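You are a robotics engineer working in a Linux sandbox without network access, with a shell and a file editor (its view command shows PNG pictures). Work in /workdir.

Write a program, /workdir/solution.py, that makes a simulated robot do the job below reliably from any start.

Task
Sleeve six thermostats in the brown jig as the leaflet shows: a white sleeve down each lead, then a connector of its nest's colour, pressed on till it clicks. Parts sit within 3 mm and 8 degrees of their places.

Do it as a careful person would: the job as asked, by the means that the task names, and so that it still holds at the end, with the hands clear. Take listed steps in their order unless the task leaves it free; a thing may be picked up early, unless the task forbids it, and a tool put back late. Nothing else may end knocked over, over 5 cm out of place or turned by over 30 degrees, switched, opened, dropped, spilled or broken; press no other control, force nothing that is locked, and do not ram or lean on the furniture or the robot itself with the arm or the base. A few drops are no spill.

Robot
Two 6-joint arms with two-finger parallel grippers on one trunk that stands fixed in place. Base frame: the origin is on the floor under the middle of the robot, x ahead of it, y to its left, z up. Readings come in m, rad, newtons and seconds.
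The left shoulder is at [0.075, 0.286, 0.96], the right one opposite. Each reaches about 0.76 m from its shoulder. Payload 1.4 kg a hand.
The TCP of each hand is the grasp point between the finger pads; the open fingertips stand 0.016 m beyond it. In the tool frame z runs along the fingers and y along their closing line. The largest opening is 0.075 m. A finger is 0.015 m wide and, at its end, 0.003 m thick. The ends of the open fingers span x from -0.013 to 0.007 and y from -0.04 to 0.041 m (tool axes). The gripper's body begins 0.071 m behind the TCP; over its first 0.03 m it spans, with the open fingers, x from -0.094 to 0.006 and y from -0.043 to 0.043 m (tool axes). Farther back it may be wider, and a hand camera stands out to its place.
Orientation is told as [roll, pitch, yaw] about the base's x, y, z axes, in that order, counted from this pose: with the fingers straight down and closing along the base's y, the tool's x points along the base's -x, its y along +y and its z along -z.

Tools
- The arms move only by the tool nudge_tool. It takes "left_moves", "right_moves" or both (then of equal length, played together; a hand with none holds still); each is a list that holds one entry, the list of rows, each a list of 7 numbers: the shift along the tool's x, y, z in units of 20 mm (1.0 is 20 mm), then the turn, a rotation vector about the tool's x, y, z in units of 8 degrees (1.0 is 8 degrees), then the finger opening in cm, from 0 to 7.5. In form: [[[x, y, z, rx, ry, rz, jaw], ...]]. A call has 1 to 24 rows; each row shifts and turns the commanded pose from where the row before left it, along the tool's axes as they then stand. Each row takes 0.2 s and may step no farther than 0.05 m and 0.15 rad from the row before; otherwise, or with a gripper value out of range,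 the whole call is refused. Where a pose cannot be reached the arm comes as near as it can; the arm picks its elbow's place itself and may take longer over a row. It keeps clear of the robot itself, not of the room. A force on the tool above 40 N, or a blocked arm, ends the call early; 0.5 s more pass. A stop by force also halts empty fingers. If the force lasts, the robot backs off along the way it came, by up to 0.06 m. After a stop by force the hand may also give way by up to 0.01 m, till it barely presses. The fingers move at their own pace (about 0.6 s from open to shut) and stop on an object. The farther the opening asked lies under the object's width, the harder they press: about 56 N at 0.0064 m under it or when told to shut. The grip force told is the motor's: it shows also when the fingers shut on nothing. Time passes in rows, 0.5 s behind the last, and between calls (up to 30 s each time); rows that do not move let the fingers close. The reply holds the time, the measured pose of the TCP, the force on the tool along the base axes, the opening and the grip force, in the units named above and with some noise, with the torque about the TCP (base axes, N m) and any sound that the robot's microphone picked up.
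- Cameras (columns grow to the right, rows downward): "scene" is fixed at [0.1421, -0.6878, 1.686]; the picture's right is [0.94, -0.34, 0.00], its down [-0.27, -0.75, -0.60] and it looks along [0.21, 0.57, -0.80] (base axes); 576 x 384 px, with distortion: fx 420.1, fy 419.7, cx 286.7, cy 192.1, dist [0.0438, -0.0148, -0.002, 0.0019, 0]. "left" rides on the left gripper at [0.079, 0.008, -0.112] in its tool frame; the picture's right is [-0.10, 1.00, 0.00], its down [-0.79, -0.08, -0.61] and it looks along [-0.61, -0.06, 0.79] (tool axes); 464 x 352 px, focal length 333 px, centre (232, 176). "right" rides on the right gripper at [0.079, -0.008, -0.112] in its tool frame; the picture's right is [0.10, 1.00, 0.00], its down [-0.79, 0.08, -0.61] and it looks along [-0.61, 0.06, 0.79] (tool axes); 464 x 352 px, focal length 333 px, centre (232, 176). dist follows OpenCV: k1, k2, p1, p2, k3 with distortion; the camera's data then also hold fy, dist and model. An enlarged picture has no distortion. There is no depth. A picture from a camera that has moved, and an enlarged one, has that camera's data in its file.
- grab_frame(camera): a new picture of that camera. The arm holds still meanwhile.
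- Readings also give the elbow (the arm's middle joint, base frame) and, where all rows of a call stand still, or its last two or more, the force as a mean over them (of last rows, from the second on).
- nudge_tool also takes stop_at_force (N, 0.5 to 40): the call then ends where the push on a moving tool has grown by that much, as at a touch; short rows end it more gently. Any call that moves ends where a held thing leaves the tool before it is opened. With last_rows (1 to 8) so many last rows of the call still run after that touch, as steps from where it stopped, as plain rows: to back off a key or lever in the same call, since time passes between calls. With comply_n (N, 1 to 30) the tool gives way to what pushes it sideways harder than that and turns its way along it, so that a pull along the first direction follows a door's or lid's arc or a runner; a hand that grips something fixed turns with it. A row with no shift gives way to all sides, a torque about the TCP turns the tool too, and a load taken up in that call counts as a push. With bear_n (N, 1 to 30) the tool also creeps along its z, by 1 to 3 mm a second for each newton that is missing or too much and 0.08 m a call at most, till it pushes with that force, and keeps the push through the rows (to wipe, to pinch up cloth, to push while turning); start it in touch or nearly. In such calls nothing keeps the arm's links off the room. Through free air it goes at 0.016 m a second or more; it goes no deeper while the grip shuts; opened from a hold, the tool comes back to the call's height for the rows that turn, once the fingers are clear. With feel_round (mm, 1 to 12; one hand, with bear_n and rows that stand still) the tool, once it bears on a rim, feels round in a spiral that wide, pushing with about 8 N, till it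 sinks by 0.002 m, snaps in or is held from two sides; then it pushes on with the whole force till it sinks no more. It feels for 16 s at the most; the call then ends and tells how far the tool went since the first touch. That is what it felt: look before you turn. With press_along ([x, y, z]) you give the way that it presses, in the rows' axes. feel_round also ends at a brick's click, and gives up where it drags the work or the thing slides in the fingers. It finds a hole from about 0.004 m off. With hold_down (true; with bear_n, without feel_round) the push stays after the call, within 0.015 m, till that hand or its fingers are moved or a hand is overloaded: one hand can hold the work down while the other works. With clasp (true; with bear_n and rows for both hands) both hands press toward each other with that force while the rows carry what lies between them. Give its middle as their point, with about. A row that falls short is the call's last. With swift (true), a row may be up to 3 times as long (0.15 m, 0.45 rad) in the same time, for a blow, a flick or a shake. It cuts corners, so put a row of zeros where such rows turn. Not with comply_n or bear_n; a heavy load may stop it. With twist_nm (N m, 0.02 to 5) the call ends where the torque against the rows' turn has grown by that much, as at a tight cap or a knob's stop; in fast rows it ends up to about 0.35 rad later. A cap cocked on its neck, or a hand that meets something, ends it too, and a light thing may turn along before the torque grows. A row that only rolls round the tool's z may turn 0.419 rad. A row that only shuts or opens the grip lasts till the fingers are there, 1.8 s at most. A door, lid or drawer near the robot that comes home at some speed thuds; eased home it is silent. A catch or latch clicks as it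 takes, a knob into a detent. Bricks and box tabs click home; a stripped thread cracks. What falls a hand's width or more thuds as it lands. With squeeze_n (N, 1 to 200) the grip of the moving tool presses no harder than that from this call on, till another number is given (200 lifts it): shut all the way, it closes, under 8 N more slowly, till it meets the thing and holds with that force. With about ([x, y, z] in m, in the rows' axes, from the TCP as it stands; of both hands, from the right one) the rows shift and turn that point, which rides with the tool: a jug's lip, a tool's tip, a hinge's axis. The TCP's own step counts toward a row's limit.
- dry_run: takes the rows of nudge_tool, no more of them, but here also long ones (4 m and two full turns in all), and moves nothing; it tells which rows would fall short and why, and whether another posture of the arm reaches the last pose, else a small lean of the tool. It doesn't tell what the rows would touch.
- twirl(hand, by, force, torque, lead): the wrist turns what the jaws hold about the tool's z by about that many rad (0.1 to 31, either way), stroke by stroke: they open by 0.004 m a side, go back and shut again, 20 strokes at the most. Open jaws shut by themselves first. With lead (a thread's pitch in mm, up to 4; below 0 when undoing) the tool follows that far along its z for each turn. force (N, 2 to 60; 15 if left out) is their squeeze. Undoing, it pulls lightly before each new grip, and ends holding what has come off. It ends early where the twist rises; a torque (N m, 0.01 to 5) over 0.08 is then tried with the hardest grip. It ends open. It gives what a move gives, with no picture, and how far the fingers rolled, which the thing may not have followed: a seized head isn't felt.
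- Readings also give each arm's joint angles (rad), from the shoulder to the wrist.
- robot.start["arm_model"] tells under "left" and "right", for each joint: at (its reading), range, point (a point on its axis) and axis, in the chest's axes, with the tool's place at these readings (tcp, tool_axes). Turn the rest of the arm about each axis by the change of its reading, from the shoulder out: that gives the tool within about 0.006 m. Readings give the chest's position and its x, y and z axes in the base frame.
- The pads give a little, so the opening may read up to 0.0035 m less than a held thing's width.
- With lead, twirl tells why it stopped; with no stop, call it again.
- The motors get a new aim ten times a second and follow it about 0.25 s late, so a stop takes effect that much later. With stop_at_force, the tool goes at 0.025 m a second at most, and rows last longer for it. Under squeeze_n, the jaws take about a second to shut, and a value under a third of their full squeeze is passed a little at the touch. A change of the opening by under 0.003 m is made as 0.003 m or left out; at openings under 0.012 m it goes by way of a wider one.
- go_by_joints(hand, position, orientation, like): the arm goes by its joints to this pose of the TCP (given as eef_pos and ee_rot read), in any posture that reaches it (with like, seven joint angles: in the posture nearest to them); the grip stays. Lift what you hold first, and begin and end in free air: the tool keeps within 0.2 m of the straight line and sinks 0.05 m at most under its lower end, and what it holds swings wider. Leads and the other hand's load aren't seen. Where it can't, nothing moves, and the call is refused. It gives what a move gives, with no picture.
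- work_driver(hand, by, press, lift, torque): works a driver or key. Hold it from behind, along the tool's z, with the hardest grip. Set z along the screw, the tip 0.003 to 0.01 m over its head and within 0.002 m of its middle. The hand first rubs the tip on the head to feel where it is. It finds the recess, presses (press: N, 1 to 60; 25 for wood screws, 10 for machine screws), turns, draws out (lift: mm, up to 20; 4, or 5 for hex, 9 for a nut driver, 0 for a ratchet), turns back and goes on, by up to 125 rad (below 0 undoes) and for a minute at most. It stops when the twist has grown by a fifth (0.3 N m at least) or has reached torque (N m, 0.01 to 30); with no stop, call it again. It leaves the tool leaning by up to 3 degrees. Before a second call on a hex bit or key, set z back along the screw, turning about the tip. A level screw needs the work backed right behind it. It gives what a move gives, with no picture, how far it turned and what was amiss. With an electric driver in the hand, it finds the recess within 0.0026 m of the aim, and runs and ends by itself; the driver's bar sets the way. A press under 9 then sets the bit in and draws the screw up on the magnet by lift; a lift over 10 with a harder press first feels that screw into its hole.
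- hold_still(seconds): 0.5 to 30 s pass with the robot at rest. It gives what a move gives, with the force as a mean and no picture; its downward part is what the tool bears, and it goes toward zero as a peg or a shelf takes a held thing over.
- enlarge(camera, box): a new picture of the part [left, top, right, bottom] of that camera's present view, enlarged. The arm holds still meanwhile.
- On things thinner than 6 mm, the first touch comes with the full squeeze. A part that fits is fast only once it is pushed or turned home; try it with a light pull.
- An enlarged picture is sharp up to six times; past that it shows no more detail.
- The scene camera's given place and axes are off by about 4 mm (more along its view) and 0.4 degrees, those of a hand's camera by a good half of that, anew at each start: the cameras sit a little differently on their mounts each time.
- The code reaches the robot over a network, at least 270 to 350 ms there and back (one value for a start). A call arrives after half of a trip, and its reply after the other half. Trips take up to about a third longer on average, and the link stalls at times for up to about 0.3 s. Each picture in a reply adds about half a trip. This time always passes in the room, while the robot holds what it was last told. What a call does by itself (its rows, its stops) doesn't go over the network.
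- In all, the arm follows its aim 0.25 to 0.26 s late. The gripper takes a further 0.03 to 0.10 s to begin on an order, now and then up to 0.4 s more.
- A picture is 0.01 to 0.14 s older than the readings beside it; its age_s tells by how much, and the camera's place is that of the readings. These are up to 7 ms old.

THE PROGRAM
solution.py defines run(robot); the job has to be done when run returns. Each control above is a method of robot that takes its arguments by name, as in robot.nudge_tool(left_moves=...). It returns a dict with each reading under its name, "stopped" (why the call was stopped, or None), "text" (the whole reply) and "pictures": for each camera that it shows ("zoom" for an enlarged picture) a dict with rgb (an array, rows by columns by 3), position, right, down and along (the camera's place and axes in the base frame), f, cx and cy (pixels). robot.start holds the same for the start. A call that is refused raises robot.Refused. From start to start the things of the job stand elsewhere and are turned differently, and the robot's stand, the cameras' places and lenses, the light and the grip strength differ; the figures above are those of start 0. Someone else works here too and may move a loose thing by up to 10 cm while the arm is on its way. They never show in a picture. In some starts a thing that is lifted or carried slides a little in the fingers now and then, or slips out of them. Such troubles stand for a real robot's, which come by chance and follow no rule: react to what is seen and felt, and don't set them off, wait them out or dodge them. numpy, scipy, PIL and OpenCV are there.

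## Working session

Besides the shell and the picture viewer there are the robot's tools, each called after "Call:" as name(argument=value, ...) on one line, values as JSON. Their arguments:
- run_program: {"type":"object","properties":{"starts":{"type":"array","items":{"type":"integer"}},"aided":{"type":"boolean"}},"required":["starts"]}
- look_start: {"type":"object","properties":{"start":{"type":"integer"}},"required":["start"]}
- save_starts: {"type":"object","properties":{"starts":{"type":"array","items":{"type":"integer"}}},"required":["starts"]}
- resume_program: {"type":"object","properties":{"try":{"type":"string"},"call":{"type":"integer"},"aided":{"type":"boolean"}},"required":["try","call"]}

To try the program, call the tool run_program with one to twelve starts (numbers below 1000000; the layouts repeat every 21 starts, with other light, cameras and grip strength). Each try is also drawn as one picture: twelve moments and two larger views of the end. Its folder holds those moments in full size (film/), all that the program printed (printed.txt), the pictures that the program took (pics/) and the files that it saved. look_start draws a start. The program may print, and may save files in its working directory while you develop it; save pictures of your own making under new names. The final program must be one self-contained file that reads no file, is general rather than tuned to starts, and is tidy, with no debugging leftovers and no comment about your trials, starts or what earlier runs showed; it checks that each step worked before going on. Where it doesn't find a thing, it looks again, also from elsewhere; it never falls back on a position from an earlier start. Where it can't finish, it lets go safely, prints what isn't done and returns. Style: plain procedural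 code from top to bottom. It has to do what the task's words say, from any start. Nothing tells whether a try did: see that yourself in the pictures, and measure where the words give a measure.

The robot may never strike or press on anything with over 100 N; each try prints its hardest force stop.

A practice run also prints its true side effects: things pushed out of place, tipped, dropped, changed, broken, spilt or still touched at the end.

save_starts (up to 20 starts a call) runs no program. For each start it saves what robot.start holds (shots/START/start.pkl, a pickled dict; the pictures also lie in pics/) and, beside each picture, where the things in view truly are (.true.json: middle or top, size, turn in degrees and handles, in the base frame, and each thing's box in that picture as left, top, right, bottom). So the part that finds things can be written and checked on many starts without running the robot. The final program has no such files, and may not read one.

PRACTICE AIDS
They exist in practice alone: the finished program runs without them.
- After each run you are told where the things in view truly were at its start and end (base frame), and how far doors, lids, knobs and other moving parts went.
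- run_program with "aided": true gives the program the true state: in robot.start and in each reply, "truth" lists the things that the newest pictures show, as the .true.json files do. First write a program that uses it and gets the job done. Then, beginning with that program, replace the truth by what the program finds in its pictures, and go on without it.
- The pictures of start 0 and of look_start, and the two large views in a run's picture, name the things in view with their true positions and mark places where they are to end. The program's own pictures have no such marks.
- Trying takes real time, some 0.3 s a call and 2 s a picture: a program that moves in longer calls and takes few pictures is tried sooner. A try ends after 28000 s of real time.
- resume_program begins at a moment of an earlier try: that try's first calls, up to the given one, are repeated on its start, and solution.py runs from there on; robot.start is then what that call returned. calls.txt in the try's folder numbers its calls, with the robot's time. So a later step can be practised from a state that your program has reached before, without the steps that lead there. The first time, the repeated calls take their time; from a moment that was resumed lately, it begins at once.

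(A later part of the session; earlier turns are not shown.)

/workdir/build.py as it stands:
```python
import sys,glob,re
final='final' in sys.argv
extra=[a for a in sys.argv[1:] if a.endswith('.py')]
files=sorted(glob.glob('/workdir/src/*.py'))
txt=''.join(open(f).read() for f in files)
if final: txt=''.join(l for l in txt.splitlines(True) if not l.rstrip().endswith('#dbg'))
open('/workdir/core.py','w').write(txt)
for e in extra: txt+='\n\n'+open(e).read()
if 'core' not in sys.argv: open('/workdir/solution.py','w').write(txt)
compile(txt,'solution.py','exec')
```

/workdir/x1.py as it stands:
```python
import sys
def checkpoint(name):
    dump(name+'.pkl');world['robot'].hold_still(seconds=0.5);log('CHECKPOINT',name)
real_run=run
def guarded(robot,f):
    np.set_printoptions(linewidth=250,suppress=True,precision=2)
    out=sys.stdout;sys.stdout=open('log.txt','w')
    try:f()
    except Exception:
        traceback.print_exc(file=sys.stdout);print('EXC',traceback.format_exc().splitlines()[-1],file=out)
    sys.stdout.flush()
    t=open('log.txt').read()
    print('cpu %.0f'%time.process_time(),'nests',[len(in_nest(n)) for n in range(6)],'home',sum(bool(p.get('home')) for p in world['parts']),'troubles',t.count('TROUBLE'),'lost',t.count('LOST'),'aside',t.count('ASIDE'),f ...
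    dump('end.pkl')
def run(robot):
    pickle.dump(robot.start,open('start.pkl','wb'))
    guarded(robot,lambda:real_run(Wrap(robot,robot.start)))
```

```bash
cd /workdir && cat src/75_fit.py src/80_start.py src/90_job.py
```

```text
# ---------------------------------------------------------------- fitting the parts

# How far the joints give under a torque (rad per N m): at their motors, which the readings show, and beyond them.
MOTOR_GIVE = 1 / np.array([350, 350, 350, 13, 13, 13])
HIDDEN_GIVE = np.array([1.2, 1.2, 1.2, 5, 5, 5]) * 1e-3
ANY_WAY = freedom(5 * MM * np.eye(3), [0.05 * np.eye(3)[0], 0.05 * np.eye(3)[1], 0.2 * UP])


def in_nest(nest, *kinds):
    return [part for part in world["parts"] if part.get("nest") == nest and (part["kind"] in kinds or not kinds)]


def post_watcher(arm, part, nest, skip):
    """Bring the other hand's camera to where it sees the work at a nest from the side.

    Returns that arm, or None if the scene camera has to do. skip says how many good places to pass over.
    """
    watcher, kind, spare = other_arm(arm), part["kind"], [part] + in_nest(nest)
    here = tool_pose(arm)
    poses = [here, (here[0] - dict(thermostat=0.015, sleeve=0.09, connector=0.05)[kind] * UP, here[1]), (here[0] + 0.06 * UP, here[1])]
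    if kind == "thermostat":
        spots, elevation = placed(nest_frame(nest), block((-10, 10), (-5, 5), (14,))), 40 * DEG
    else:
        spots, elevation = lead_tip(nest) + np.outer((10, -5, -25), MM * UP), (30 if kind == "sleeve" else 12) * DEG
    watcher["jaw"] = 0.05
    for number, pose in enumerate(watch_poses(watcher, arm, poses, spots, spare, elevation)):
        if number >= 4 * skip + 6:
            break
        if number >= 4 * skip and find_way(watcher, tool_pose(watcher), pose, ()):
            travel(watcher, *pose)
            return watcher
    park(watcher)
    eye = world["scene"][0]
    apart = abs(unit(flat(spots[0] - eye)) @ across_view(camera_of(arm), spots[0]))
    if apart > 0.4 and clear_sight(eye, spots, spare, np.vstack([balls_of(one, tool_pose(one)) for one in arms.values()])):
        return None
    raise Trouble("no second camera can see the nest")


def measure_thermostat(arm, watcher, part):
    """Find by two cameras where the held thermostat is over the jig."""
    views = [look_closely(who, middle_of(dict(part, frame=carried(tool_pose(arm), part["grip"]))), 0.125) for who in (arm, watcher)]
    located = [not view["arm"] or locate_camera(view, 1 * DEG) for view in views]
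    part["frame"] = carried(tool_pose(arm), part["grip"])
    frame, quality = fit_part(views, part, ANY_WAY, 5 * MM)
    for view in views:
        low, high, clear = find_rod(view, placed(frame, 11 * MM * UP), placed(frame, 27 * MM * UP), LEAD_RADIUS, 1.5 * MM, 2 * MM)
        log("    lead", low / MM, high / MM, clear) #dbg
    log("  thermostat", [view["n"] for view in views], located, (frame[0] - part["frame"][0]) / MM, turn_of(frame[1] @ part["frame"][1].T) / DEG, quality) #dbg
    if quality < 0.55 or not all(located):
        raise Trouble("the thermostat in the hand could not be made out")
    part["frame"] = frame
    note_grip(arm, part, tool_pose(arm))
    return views


def seat(arm, watcher, part, nest):
    """Put the held thermostat into its nest."""
    foot, axes = nest_frame(nest)
    for _ in range(4):
        before = carried(tool_pose(arm), part["grip"])
        measure_thermostat(arm, watcher, part)
        over = foot + 8 * MM * UP
        settle(arm, *tool_for((over, axes), part["grip"]), about=over, tries=4)
        if norm(flat(part["frame"][0] - before[0])) < 1.2 * MM and norm(flat(part["frame"][0] - foot)) < 4 * MM:
            break
    for _ in range(3):
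        lower(arm, part["grip"][0], foot, 14 * MM)
        if placed(tool_pose(arm), part["grip"][0])[2] < foot[2] + 1.5 * MM:
            break
        wiggle(arm, foot, 2 * MM, 2.5 * DEG)
    ease_off(arm)
    measure_thermostat(arm, watcher, part)
    off, spin = part["frame"][0] - foot, turn_of(part["frame"][1] @ axes.T)
    log("seated?", off / MM, spin / DEG) #dbg
    if norm(off) > 2.2 * MM or norm(spin) > 6 * DEG:
        raise Trouble("the thermostat did not go into its nest")


def sight_lead(who, kind, tip, foot):
    """An enlarged picture of a lead's tip, its camera put right by where the lead shows in it."""
    view = look_closely(who, (tip + foot) / 2 - 5 * MM * UP, 0.1)
    top = tip + min(foot[2] - tip[2], 0) * UP - 2 * MM * UP
    sleeve_top = tip - (LEAD_TOP - SLEEVE_FOOT - SLEEVE_LENGTH) * UP
    bottom = top - 30 * MM * UP if kind == "sleeve" else sleeve_top + 1 * MM * UP
    _, aside, clear = find_rod(view, bottom, top, LEAD_RADIUS, 6 * MM, 0.03 * norm(top - bottom))
    view["pose"] = (view["pose"][0] - aside * across_view(view, tip), view["pose"][1])
    below = plain = 0
    if kind == "connector" or foot[2] > tip[2]:
        end, radius = (tip - 0.8 * MM * UP, LEAD_RADIUS) if kind == "sleeve" else (sleeve_top, SLEEVE_RADIUS)
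        _, below, plain = find_end(view, (end, turn([np.pi, 0, 0])), radius, 8 * MM, (0.9 * MM, 7 * MM))
        view["pose"] = (view["pose"][0] + (plain > 0.45) * below * UP, view["pose"][1])
    log("    lead", view["n"], aside / MM, clear, "end", below / MM, plain) #dbg
    if clear < 0.45:
        raise Trouble("the lead does not show")
    return view


def measure_over(arm, watcher, part, tip, reach):
    """Find by two cameras where the held sleeve or connector is, as measured from a lead."""
    frame, kind = carried(tool_pose(arm), part["grip"]), part["kind"]
    axis = frame[1][:, 2]
    radius, length = (SLEEVE_RADIUS, 22 * MM) if kind == "sleeve" else (CONNECTOR_RADIUS, 7 * MM)
    ways, misses, leans, views = [], [], [], []
    for who in (arm, watcher):
        view = sight_lead(who, kind, tip, frame[0])
        side = across_view(view, tip)
        beside, above, quality = find_end(view, frame, radius, min(length, 8 * MM), (reach, 1.5 * reach))
        foot, lean = frame[0] + beside * side + above * axis, 0
        if kind == "sleeve" or who is not arm:
            low, high, clear = find_rod(view, foot + 0.5 * MM * axis, foot + length * axis, radius, 2 * MM, 0.2 * length)
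            if clear > 0.5:
                beside, lean = beside + low, (high - low) / length
        log("  over", view["n"], "part", beside / MM, above / MM, lean / DEG, quality) #dbg
        if quality < 0.45:
            raise Trouble("the end of the %s does not show" % kind)
        upward = np.cross(unit(tip - view["pose"][0]), side)
        ways += [side, 0.1 * upward]
        misses += [beside, 0.1 * above * (upward @ axis)]
        leans += [lean * (1 if kind == "sleeve" else ramp(abs(lean), 0.5 * DEG, 4 * DEG)), 0]
        views.append(view)
    shift = np.linalg.lstsq(ways, misses, rcond=None)[0]
    spin = np.cross(axis, np.linalg.lstsq(ways, leans, rcond=None)[0])
    part["frame"] = (frame[0] + shift, turn(spin) @ frame[1])
    note_grip(arm, part, tool_pose(arm))
    log("  foot", (part["frame"][0] - tip) / MM, part["frame"][1][:2, 2] / DEG) #dbg
    return norm(flat(shift)), views[1]


def upright_over(arm, part, foot):
    """The tool pose near the present one in which the held part stands upright at foot."""
    frame = carried(tool_pose(arm), part["grip"])
    return tool_for((foot, turn(np.cross(frame[1][:, 2], UP)) @ frame[1]), part["grip"])


def start_on_lead(arm, watcher, part, tip, depth):
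    """Bring the held part's lower end over a lead's tip and down onto it. Returns the watcher's last picture."""
    over = tip + 4 * MM * UP
    for number in range(4):
        surprise, _ = measure_over(arm, watcher, part, tip, (4 if number else 7) * MM)
        settle(arm, *upright_over(arm, part, over), 0.6 * MM, about=over, tries=4)
        if number and surprise < 1.3 * MM:
            break
    lower(arm, part["grip"][0], tip, placed(tool_pose(arm), part["grip"][0])[2] - tip[2] + depth)
    _, view = measure_over(arm, watcher, part, tip, 6 * MM)
    off = part["frame"][0] - tip
    if norm(flat(off)) > 2 * MM or off[2] > -(4 if part["kind"] == "sleeve" else 0.5) * MM:
        raise Trouble("the %s did not go onto the lead" % part["kind"])
    return view


def thread(arm, watcher, part, nest):
    """Slide the held sleeve down a lead, as far as the hand can go."""
    tip = lead_tip(nest)
    start_on_lead(arm, watcher, part, tip, 9 * MM)
    p, axes = tool_pose(arm)
    drops = np.linspace(0, part["frame"][0][2] - fitted_frame("sleeve", nest)[0][2] - 4 * MM, 15)
    path = (p - drops[:, None] * UP, np.array([axes] * len(drops)))
    near, far = clearance(dict(arm, load=None), *path, 0.016, [part] + in_nest(nest))
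    free = np.cumprod((near > 2 * MM) & (far > 3 * MM) & (joint_room(arm, *path) > 0.03)).sum()
    lower(arm, part["grip"][0], tip, max(drops[free - 1] if free else 0, 12 * MM), 7 * MM)


def give_under_push(arm, point, give):
    """Shift of a point of the hand, and the hand's turn, by which the joints give when it pushes down with one newton."""
    tool = tool_pose(arm)
    basis = error_basis(arm, *tool)[:, :6]
    basis[:3] += np.cross(basis[3:].T, point - tool[0]).T
    return basis @ (give * -basis[2])


def press(arm, watcher, part, nest, view):
    """Press the held connector down its lead till it is home, keeping it straight as the arm gives. Tells whether it is."""
    tip, side = lead_tip(nest), across_view(view, lead_tip(nest))
    correction = view["pose"][0] - camera_of(watcher)["pose"][0]
    foot, push, sunk, resting = part["frame"][0], 3.0, 0.0, 0
    hidden_before, strayed = give_under_push(arm, foot, HIDDEN_GIVE) * push, np.zeros(3)
    while push < 36 and resting < 2:
        frame = carried(tool_pose(arm), part["grip"])
        more = 4 if arm["force"][2] < 20 else 3
        hidden_now = give_under_push(arm, frame[0], HIDDEN_GIVE) * push - hidden_before
        axis = turn(-hidden_now[3:]) @ frame[1][:, 2]
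        ahead = give_under_push(arm, frame[0], MOTOR_GIVE + HIDDEN_GIVE) * more
        if norm(arm["aim"][0] + ahead[:3] - arm["reading"][0]) > 0.088:
            break
        reply = step(arm, ahead[:3] + 0.7 * flat(tip - frame[0] + hidden_now[:3] - strayed) - sunk * UP,
                     ahead[3:] + 0.7 * np.cross(axis, UP), frame[0], pace=0.004, rest=2)
        if reply["stopped"]:
            break
        push += more
        guess = placed(tool_pose(arm), part["grip"][0]) - give_under_push(arm, foot, HIDDEN_GIVE)[:3] * push + hidden_before[:3]
        guess[2] = foot[2] - 2 * MM
        view = look_closely(watcher, tip - 5 * MM * UP, 0.1)
        view["pose"] = (view["pose"][0] + correction, view["pose"][1])
        beside, above, quality = find_end(view, (guess + strayed, np.eye(3)), CONNECTOR_RADIUS, 6 * MM, (3.5 * MM, 6 * MM))
        if quality < 0.45:
            break
        strayed += beside * side
        sunk, foot = max(foot[2] - guess[2] - above, 0), guess + strayed + above * UP
        resting += foot[2] < tip[2] - CONNECTOR_DEPTH + 1.3 * MM
        log("  press", view["n"], push, (foot - tip) / MM, strayed / MM, quality, arm["force"], norm(arm["aim"][0] - arm["reading"][0]) / MM) #dbg
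        if "click" in reply["text"] or norm(flat(foot - tip)) > 7 * MM:
            break
    unloaded = upright_over(arm, part, tip + (foot[2] - tip[2] - 1 * MM) * UP)
    play(arm, straight(arm["aim"], reading_for(arm, *unloaded), 0.008, 0.04), 1)
    settle(arm, *upright_over(arm, part, flat(tip) + placed(tool_pose(arm), part["grip"][0])[2] * UP), 1.2 * MM, tries=3)


def top_shows(watcher, nest, kind):
    """How far the sleeve's top, or the connector's lower end, is above its place on a lead; None if it does not show."""
    tip = lead_tip(nest)
    if kind == "sleeve":
        view = sight_lead(watcher, "connector", tip, tip)
        _, below, quality = find_end(view, (tip - 0.8 * MM * UP, turn([np.pi, 0, 0])), LEAD_RADIUS, 8 * MM, (0.9 * MM, 9 * MM))
        top = (fitted_frame(kind, nest)[0] + SLEEVE_LENGTH * UP, turn([np.pi, 0, 0]))
        quality = min(quality, find_end(view, top, SLEEVE_RADIUS, 8 * MM, (1 * MM, 1 * MM))[2])
        return below if quality > 0.45 else None
    frame = fitted_frame(kind, nest)
    view = sight_lead(watcher, kind, tip, frame[0])
    _, above, quality = find_end(view, frame, CONNECTOR_RADIUS, 8 * MM, (1.5 * MM, 10 * MM))
    return above if quality > 0.45 else None


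def fit(arm, part, nest):
    """Fit a held part at a nest and let it go."""
    kind, failures = part["kind"], 0
    while True:
        goals, rise, _ = fitting_goals(part, [nest])
        if failures:
            goals[2][:] = np.random.default_rng(failures).uniform(0, 0.4 * failures, len(goals[2]))
        move = choose_move(part, goals, rise)
        if move is None:
            raise Trouble("the %s cannot be brought to its nest as it is held" % kind)
        foot, axes = move["frame"]
        travel(arm, *tool_for((foot + (rise - 2 * MM) * UP, axes), part["grip"]))
        try:
            watcher = post_watcher(arm, part, nest, failures // 2)
            if kind == "thermostat":
                seat(arm, watcher, part, nest)
            elif kind == "sleeve":
                thread(arm, watcher, part, nest)
            else:
                press(arm, watcher, part, nest, start_on_lead(arm, watcher, part, lead_tip(nest), 6 * MM))
            break
        except Trouble as trouble:
            log("TROUBLE in fit:", trouble) #dbg
            failures += 1
            step(arm, max(foot[2] + rise - placed(tool_pose(arm), part["grip"][0])[2], 0) * UP, pace=0.004, rest=1)
            if failures > 4:
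                raise
    let_go(arm, part, fitted_frame(kind, nest))
    part["nest"] = nest
    if kind != "thermostat":
        above = top_shows(watcher, nest, kind)
        log("FITTED", kind, nest, above and above / MM) #dbg
        part["home"] = above is not None and above < 2 * MM


# ---------------------------------------------------------------- getting ready

ROBOT_STAND = ((np.zeros(3), np.eye(3)), (-0.15, -0.43, 0.78), (0.165, 0.43, 0.895))


def wake_up(robot):
    """Get to know the arms and the cameras, and fold the arms away."""
    world.update(robot=robot, boxes=[ROBOT_STAND], screens=[ROBOT_STAND], supports=[], parts=[])
    for side in SIDES:
        arms[side] = new_arm(side, robot.start)
    take_readings(robot.start)
    scene = new_view(robot.start["pictures"]["scene"], np.ones(3))
    world["scene"], world["white"] = scene["pose"], white_balance(scene["rgb"])
    for side, arm in arms.items():
        arm["white"] = white_balance(robot.start["pictures"][side]["rgb"])
        for swing, pitch in ((0, 0.7), (-0.4, 0.5), (0.4, 0.5), (0, 0.3)):
            travel(arm, *pose_at(arm, [swing, -0.1, 1.3, pitch, 0, 0]))
            if calibrate_camera(arm):
                break
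        park(arm)


def seek(find):
    """Look with the scene camera till find gives something, with the arms swung elsewhere for each new try."""
    for swing in (0.9, 1.5, 0.2, 0.9):
        for arm in arms.values():
            park(arm, swing)
        result = find()
        if result is not None:
            return result
    return None


def sight_jig():
    x = find_jig(look(None))
    if x is None:
        return None
    view = look_closely(None, level_frame(x, JIG_TOP)[0], 0.55)
    x, share = fit_level(view, JIG_EDGES, x, JIG_TOP, (8, 4, 2, 2))
    world["jig"] = level_frame(x, JIG_TOP)
    log("jig", x * 1000, share, dot_colours(view).max(1)) #dbg
    return [COLOURS[i] for i in dot_colours(view).argmax(1)] if share > 0.4 and dot_colours(view).max(1).min() > 0.2 else None


def sight_holder():
    x = find_holder(look(None, placed(world["jig"], (0, -0.2, 0)), 2))
    if x is None:
        return None
    x, share = fit_level(look_closely(None, level_frame(x, HOLDER_TOP)[0], 0.35), HOLDER_EDGES, x, HOLDER_TOP, (8, 4, 2, 2))
    log("holder", local(world["jig"], level_frame(x, HOLDER_TOP)[0]) * 1000, share) #dbg
    return level_frame(x, HOLDER_TOP)


def find_bench():
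    """Find the jig, the holder with its sleeves and the leaflet, and mark what the arms must keep away from."""
    colours = seek(sight_jig)
    if colours is None:
        raise Trouble("the jig was not found")
    jig, world["colours"] = world["jig"], colours
    holder = world["holder"] = seek(sight_holder)
    if holder is None:
        raise Trouble("the sleeves were not found")
    x = seek(lambda: find_leaflet(look(None)))
    if x is None:
        raise Trouble("the leaflet was not found, so the way past it is unknown")
    log("leaflet", local(jig, level_frame(x, TABLE)[0]) * 1000, wrap(x[2] - heading(jig[1][:, 0])) / DEG) #dbg
    width, height = LEAFLET_SIZE[0] / 2 + 5 * MM, LEAFLET_SIZE[1] + 5 * MM
    leaflet = ((level_frame(x, TABLE)[0], yawed(x[2]) @ turn([0, LEAFLET_LEAN, 0])), (-4 * MM, -width, 0), (0.2, width, height))
    world["supports"] = [(jig, (-0.032, -0.156, -0.02), (0.024, 0.156, 0)), (holder, (-0.084, -0.062, -0.02), (0.084, 0.062, 0))]
    wall = (jig, (0.41, -2, -0.1), (1, 2, 2))
    neighbour = [(jig, (-0.15, NEIGHBOUR, -0.1), (1, 2, 0.04)), (jig, (0.08, 0.52, -0.1), (1, 2, 0.27))]
    world["screens"] += [leaflet]
    world["boxes"] += [leaflet, wall] + neighbour + world["supports"]
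    world["parts"] += [dict(kind="sleeve", hole=hole, frame=(placed(holder, hole - HOLE_DEPTH * UP), holder[1]))
                       for hole in HOLDER_SLEEVES]


def true_up(arm):
    """Look at the jig from several sides, to learn how the hand truly stands."""
    sights = []
    for y in (0, 0.06, -0.06, 0, 0.1, -0.1):
        if len(arm["sightings"]) < 3:
            target = placed(world["jig"], (0, y, 0))
            view = go_and_look(arm, target, (), sights, 0.025 if arm["sightings"] else 0.06)
            log("true up", arm["side"], view["n"], view.get("located"), view.get("fit", [0])[:2]) #dbg
            sights.append(unit(target - view["pose"][0]))
    if not arm["sightings"]:
        raise Trouble("the %s hand's camera does not see the jig" % arm["side"])
    park(arm)


# ---------------------------------------------------------------- the job

KINDS = ("thermostat", "sleeve", "connector")


def open_nests(kind, colour=None):
    """The nests that are ready for a part of this kind, and for a connector, of this colour."""
    return [nest for nest in range(6) if len(in_nest(nest)) == KINDS.index(kind)
            and (kind != "connector" or colour in (None, world["colours"][nest]))]


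def nests_for(part):
    if part["kind"] == "connector":
        return [nest for nest in range(6) if world["colours"][nest] == part["colour"] and not in_nest(nest, "connector")]
    return [nest for nest in range(6) if not in_nest(nest, part["kind"])]


def inspect(part, arm=None):
    """Look closely at a part with the hand that is given, or with the one that gets there best."""
    if arm is None:
        costs = [(view_for(one, middle_of(part), [part]) or [99])[0] + 4 * norm(middle_of(part) - one["base"]) for one in arms.values()]
        arm = list(arms.values())[int(np.argmin(costs))]
    if "hole" in part:
        examine_holder(arm, part)
    else:
        examine(arm, part)


def plan_and_take(part, plan):
    """Take a part as plan(sides) chooses, after a fresh look with the hand that does it. Returns the move, or None."""
    if not part.get("examined"):
        inspect(part)
        fresh = part["examined"]
    else:
        fresh = None
    move = plan(SIDES)
    if move and move["arm"]["side"] != fresh:
        inspect(part, move["arm"])
        move = plan([move["arm"]["side"]])
    if move:
        log("TAKE", part["kind"], part.get("colour"), move["arm"]["side"], "cost", move["cost"], "pitch", pitch_of(tool_for(part["frame"], move["grip"])[1]) / DEG, "grip", local(part["frame"], tool_for(part["frame"], move["grip"])[0]) / MM, move["opening"] / MM) #dbg
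        take(part, move)
    return move


def move_aside(part):
    """Move a part to a free place on the bench from which it is easy to fit. Tells whether there was a way to."""
    move = plan_and_take(part, lambda sides: choose_move(part, bench_goals(part, nests_for(part)), 0.02, False, sides))
    if move:
        log("ASIDE", part["kind"], move["frame"][0] * 1000) #dbg
        put_away(move["arm"], part)
    return bool(move)


def put_away(arm, part):
    move = choose_move(part, bench_goals(part, nests_for(part)), 0.02)
    if move is None:
        raise Trouble("the %s cannot be put down as it is held" % part["kind"])
    set_down(arm, part, move["frame"])
    part["moves"] = part.get("moves", 0) + 1


def by_the_jig(part):
    return box_gap(middle_of(part), *world["supports"][0])


def in_the_way(part):
    """Whether a connector has to be moved before the thermostats stand in the jig."""
    if by_the_jig(part) > 0.14 or part.get("moves") or not nests_for(part):
        return False
    if support_under(middle_of(part)) == JIG_TOP:
        return True
    if not part.get("examined"):
        inspect(part)
    goals, rise, _ = fitting_goals(part, nests_for(part))
    move = when_jig_is_full(choose_move, part, goals, rise)
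    return move is None or move["cost"] > 4


def clear_the_jig():
    """Move the connectors that lie on the jig or close by it. Returns those that cannot be taken yet."""
    left = []
    for part in sorted(loose("connector"), key=by_the_jig):
        if any(part is other for other in world["parts"]) and not part.get("harmless"):
            part["fails"] = part.get("fails", 0) + 1
            if part["fails"] > 5:
                left.append(part)
            elif not in_the_way(part):
                part["harmless"] = True
            elif not move_aside(part):
                left.append(part)
            part["fails"] -= 1
    return left


def fit_next(kind):
    """Fit one more part of a kind, or bring one nearer to that. Tells whether there was one to work on."""
    costs = np.zeros(6)
    if kind == "thermostat":
        for part in clear_the_jig():
            distances = norm(flat(np.array([nest_frame(nest)[0] for nest in range(6)]) - middle_of(part)))
            costs += np.where(distances < 35 * MM, 30, 6 * ramp(-distances, -0.15, -0.05))
    parts = [part for part in loose(kind) if open_nests(kind, part.get("colour")) and part.get("fails", 0) < 6]
    if not parts:
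        return False
    part = min(parts, key=lambda one: by_the_jig(one) + 0.3 * one.get("fails", 0) - one.get("moves", 0) * (kind == "thermostat"))
    part["fails"] = part.get("fails", 0) + 1
    goals, rise, nests = fitting_goals(part, open_nests(kind, part.get("colour")), costs)

    def plan(sides):
        move = choose_move(part, goals, rise, True, sides) if part["kind"] == kind else None
        return move if move and move["cost"] < (6 + 2 * part.get("moves", 0) + costs[nests].min() if kind != "sleeve" else 99) else None

    move = plan_and_take(part, plan)
    if move:
        fit(move["arm"], part, nests[move["goal"]])
    elif part["kind"] == kind and "hole" not in part and move_aside(part):
        part["fails"] -= 0.5
    return True


def recover():
    """After a mishap: put down what is held, and get the hands out from among the parts."""
    for side, arm in arms.items():
        for part in [part for part in world["parts"] if part.get("held") == side]:
            if arm["opening"] < 0.5 * arm["width"]:
                log("LOST", part["kind"], tool_pose(arm)[0] * 1000) #dbg
                forget(part)
                arm["load"] = None
                set_jaw(arm, 0.016)
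            else:
                put_away(arm, part)


def search(kind, colours):
    """Look for missing parts, first with the scene camera and then all over the bench with the hands' cameras."""
    def found():
        return any(part.get("fails", 0) < 6 and (kind != "connector" or part["colour"] in colours) for part in loose(kind))

    survey()
    for y in (0, -0.2, 0.2, -0.4, 0.38):
        for x in (-0.13, 0.12, 0.27):
            if found():
                return True
            target = placed(world["jig"], (x, y, TABLE - JIG_TOP))
            choices = [((view_for(arm, target) or [99])[0], side) for side, arm in arms.items()]
            if room_gap((target + 0.02 * UP)[None], world["parts"])[0] > 0 and min(choices)[0] < 99:
                go_and_look(arms[min(choices)[1]], target)
    return found()


def work_through(kind):
    """Fit parts of one kind at all nests that are ready for them."""
    for _ in range(30):
        nests = open_nests(kind)
        if not nests:
            return
        try:
            recover()
            if not fit_next(kind) and not search(kind, [world["colours"][nest] for nest in nests]):
                return
        except Trouble as trouble:
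            log("TROUBLE:", trouble) #dbg
            print("Trying again:", trouble)


def run(robot):
    wake_up(robot)
    find_bench()
    survey()
    for arm in arms.values():
        true_up(arm)
    checkpoint("ready") #dbg
    for kind in KINDS:
        work_through(kind)
        checkpoint(kind) #dbg
    for arm in arms.values():
        park(arm)
```

```bash
cd /workdir && python3 build.py x0.py x1.py
```

```text
(no output)
```

Call:
run_program(starts=[0,5,6])

```text
start 0: the program ran to its end; ended at 1069 s after 621 calls; force stops 0; side effects: none; picture: runs/026_start0/film.png
truly, at the start (base frame, m): stiff-lead thermostat middle [0.552, -0.102, 0.787], turned 48.0 degrees; short sleeve middle [0.537, -0.213, 0.777], turned -90.0 degrees; stiff-lead thermostat middle [0.636, 0.177, 0.787], turned -151.0 degrees; short sleeve middle [0.537, -0.255, 0.777], turned -90.0 degrees; stiff-lead thermostat middle [0.387, -0.083, 0.787], turned -96.0 degrees; short sleeve middle [0.537, -0.297, 0.777], turned -90.0 degrees; stiff-lead thermostat middle [0.323, 0.098, 0.787], turned -108.0 degrees; short sleeve middle [0.581, -0.213, 0.777], turned -90.0 degrees; stiff-lead thermostat middle [0.283, 0.157, 0.787], turned 101.0 degrees; short sleeve middle [0.581, -0.255, 0.777], turned -90.0 degrees; stiff-lead thermostat middle [0.387, 0.212, 0.787], turned 1.0 degrees; short sleeve middle [0.581, -0.297, 0.777], turned -90.0 degrees; red connector middle [0.637, -0.335, 0.745], turned 13.0 degrees; blue connector middle [0.629, -0.055, 0.745], turned 39.0 degrees; yellow connector middle [0.362, 0.027, 0.745], turned 59.0 degrees; blue connector middle [0.556, -0.348, 0.745], turned -8.0 degrees
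truly, at the end (base frame, m): stiff-lead thermostat middle [0.486, -0.12, 0.796], turned -90.0 degrees; short sleeve middle [0.537, -0.213, 0.777], turned -90.0 degrees; stiff-lead thermostat middle [0.485, 0.024, 0.796], turned -92.0 degrees; short sleeve middle [0.537, -0.255, 0.777], turned -90.0 degrees; stiff-lead thermostat middle [0.485, 0.12, 0.796], turned -91.0 degrees; short sleeve middle [0.537, -0.297, 0.777], turned -90.0 degrees; stiff-lead thermostat middle [0.485, 0.072, 0.796], turned -91.0 degrees; short sleeve middle [0.581, -0.213, 0.777], turned -90.0 degrees; stiff-lead thermostat middle [0.486, -0.024, 0.796], turned -90.0 degrees; short sleeve middle [0.581, -0.255, 0.777], turned -90.0 degrees; stiff-lead thermostat middle [0.558, 0.197, 0.787], turned -69.0 degrees; short sleeve middle [0.581, -0.297, 0.777], turned -90.0 degrees; red connector middle [0.637, -0.335, 0.745], turned 13.0 degrees; blue connector middle [0.308, -0.068, 0.744], turned -21.0 degrees; blue connector middle [0.556, -0.348, 0.745], turned -8.0 degrees; red connector middle [0.473, -0.058, 0.759], turned -56.0 degrees
EXC KeyError: 'connector'
cpu 107 nests [1, 1, 1, 1, 0, 1] home 0 troubles 13 lost 0 aside 2

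start 5: the program ran to its end; ended at 51 s after 29 calls; force stops 0; side effects: none; picture: runs/026_start5/film.png
truly, at the start (base frame, m): stiff-lead thermostat middle [0.478, 0.196, 0.787], turned 160.0 degrees; short sleeve middle [0.537, -0.313, 0.777], turned -90.0 degrees; stiff-lead thermostat middle [0.632, 0.037, 0.787], turned 178.0 degrees; short sleeve middle [0.537, -0.355, 0.777], turned -90.0 degrees; stiff-lead thermostat middle [0.585, 0.182, 0.787], turned 124.0 degrees; short sleeve middle [0.537, -0.397, 0.777], turned -90.0 degrees; stiff-lead thermostat middle [0.432, -0.044, 0.787], turned -168.0 degrees; short sleeve middle [0.581, -0.313, 0.777], turned -90.0 degrees; stiff-lead thermostat middle [0.692, 0.234, 0.787], turned -1.0 degrees; short sleeve middle [0.581, -0.355, 0.777], turned -90.0 degrees; stiff-lead thermostat middle [0.402, 0.019, 0.787], turned -120.0 degrees; short sleeve middle [0.581, -0.397, 0.777], turned -90.0 degrees; red connector middle [0.486, -0.074, 0.753], turned -153.0 degrees; blue connector middle [0.369, -0.328, 0.745], turned 162.0 degrees; yellow connector middle [0.508, -0.117, 0.759], turned 48.0 degrees; blue connector middle [0.503, -0.274, 0.745], turned 178.0 degrees
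truly, at the end (base frame, m): stiff-lead thermostat middle [0.478, 0.196, 0.787], turned 160.0 degrees; stiff-lead thermostat middle [0.632, 0.037, 0.787], turned 178.0 degrees; stiff-lead thermostat middle [0.585, 0.182, 0.787], turned 124.0 degrees; stiff-lead thermostat middle [0.432, -0.044, 0.787], turned -168.0 degrees; short sleeve middle [0.581, -0.313, 0.777], turned -90.0 degrees; stiff-lead thermostat middle [0.692, 0.234, 0.787], turned -1.0 degrees; short sleeve middle [0.581, -0.355, 0.777], turned -90.0 degrees; stiff-lead thermostat middle [0.402, 0.019, 0.787], turned -120.0 degrees; red connector middle [0.486, -0.074, 0.753], turned -153.0 degrees; blue connector middle [0.369, -0.328, 0.745], turned 162.0 degrees; yellow connector middle [0.508, -0.117, 0.759], turned 48.0 degrees; blue connector middle [0.503, -0.274, 0.745], turned 178.0 degrees; red connector middle [0.373, -0.223, 0.745], turned -81.0 degrees; yellow connector middle [0.423, -0.244, 0.745], turned -45.0 degrees; sleeving leaflet middle [0.802, -0.107, 0.873], turned -97.0 degrees; ceramic spacer middle [0.455, 0.41, 0.767], turned -90.0 degrees
EXC KeyError: 'thermostat'
cpu 6 nests [0, 0, 0, 0, 0, 0] home 0 troubles 0 lost 0 aside 0

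start 6: the program ran to its end; ended at 61 s after 31 calls; force stops 0; side effects: none; picture: runs/026_start6/film.png
truly, at the start (base frame, m): stiff-lead thermostat middle [0.722, -0.36, 0.787], turned -72.0 degrees; short sleeve middle [0.229, -0.601, 0.777], turned -135.0 degrees; stiff-lead thermostat middle [0.48, -0.465, 0.787], turned -39.0 degrees; short sleeve middle [0.199, -0.631, 0.777], turned -135.0 degrees; stiff-lead thermostat middle [0.461, -0.006, 0.787], turned -2.0 degrees; short sleeve middle [0.17, -0.66, 0.777], turned -135.0 degrees; stiff-lead thermostat middle [0.277, -0.161, 0.787], turned 94.0 degrees; short sleeve middle [0.26, -0.632, 0.777], turned -135.0 degrees; stiff-lead thermostat middle [0.356, -0.482, 0.787], turned 49.0 degrees; short sleeve middle [0.231, -0.662, 0.777], turned -135.0 degrees; stiff-lead thermostat middle [0.659, -0.355, 0.787], turned 50.0 degrees; short sleeve middle [0.201, -0.692, 0.777], turned -135.0 degrees; red connector middle [0.206, -0.394, 0.745], turned -166.0 degrees; blue connector middle [0.283, -0.599, 0.744], turned 59.0 degrees; yellow connector middle [0.224, -0.743, 0.745], turned -46.0 degrees; blue connector middle [0.079, -0.554, 0.745], turned -60.0 degrees
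truly, at the end (base frame, m): stiff-lead thermostat middle [0.722, -0.36, 0.787], turned -72.0 degrees; short sleeve middle [0.229, -0.601, 0.777], turned -135.0 degrees; stiff-lead thermostat middle [0.48, -0.465, 0.787], turned -39.0 degrees; short sleeve middle [0.199, -0.631, 0.777], turned -135.0 degrees; stiff-lead thermostat middle [0.461, -0.006, 0.787], turned -2.0 degrees; short sleeve middle [0.17, -0.66, 0.777], turned -135.0 degrees; stiff-lead thermostat middle [0.277, -0.161, 0.787], turned 94.0 degrees; short sleeve middle [0.26, -0.632, 0.777], turned -135.0 degrees; stiff-lead thermostat middle [0.356, -0.482, 0.787], turned 49.0 degrees; short sleeve middle [0.231, -0.662, 0.777], turned -135.0 degrees; stiff-lead thermostat middle [0.659, -0.355, 0.787], turned 50.0 degrees; short sleeve middle [0.201, -0.692, 0.777], turned -135.0 degrees; red connector middle [0.206, -0.394, 0.745], turned -166.0 degrees; blue connector middle [0.283, -0.599, 0.744], turned 59.0 degrees; yellow connector middle [0.224, -0.743, 0.745], turned -46.0 degrees; red connector middle [0.313, -0.371, 0.745], turned -154.0 degrees
EXC <run_path>.Trouble: no free way for the left arm
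cpu 4 nests [0, 0, 0, 0, 0, 0] home 0 troubles 0 lost 0 aside 0
```

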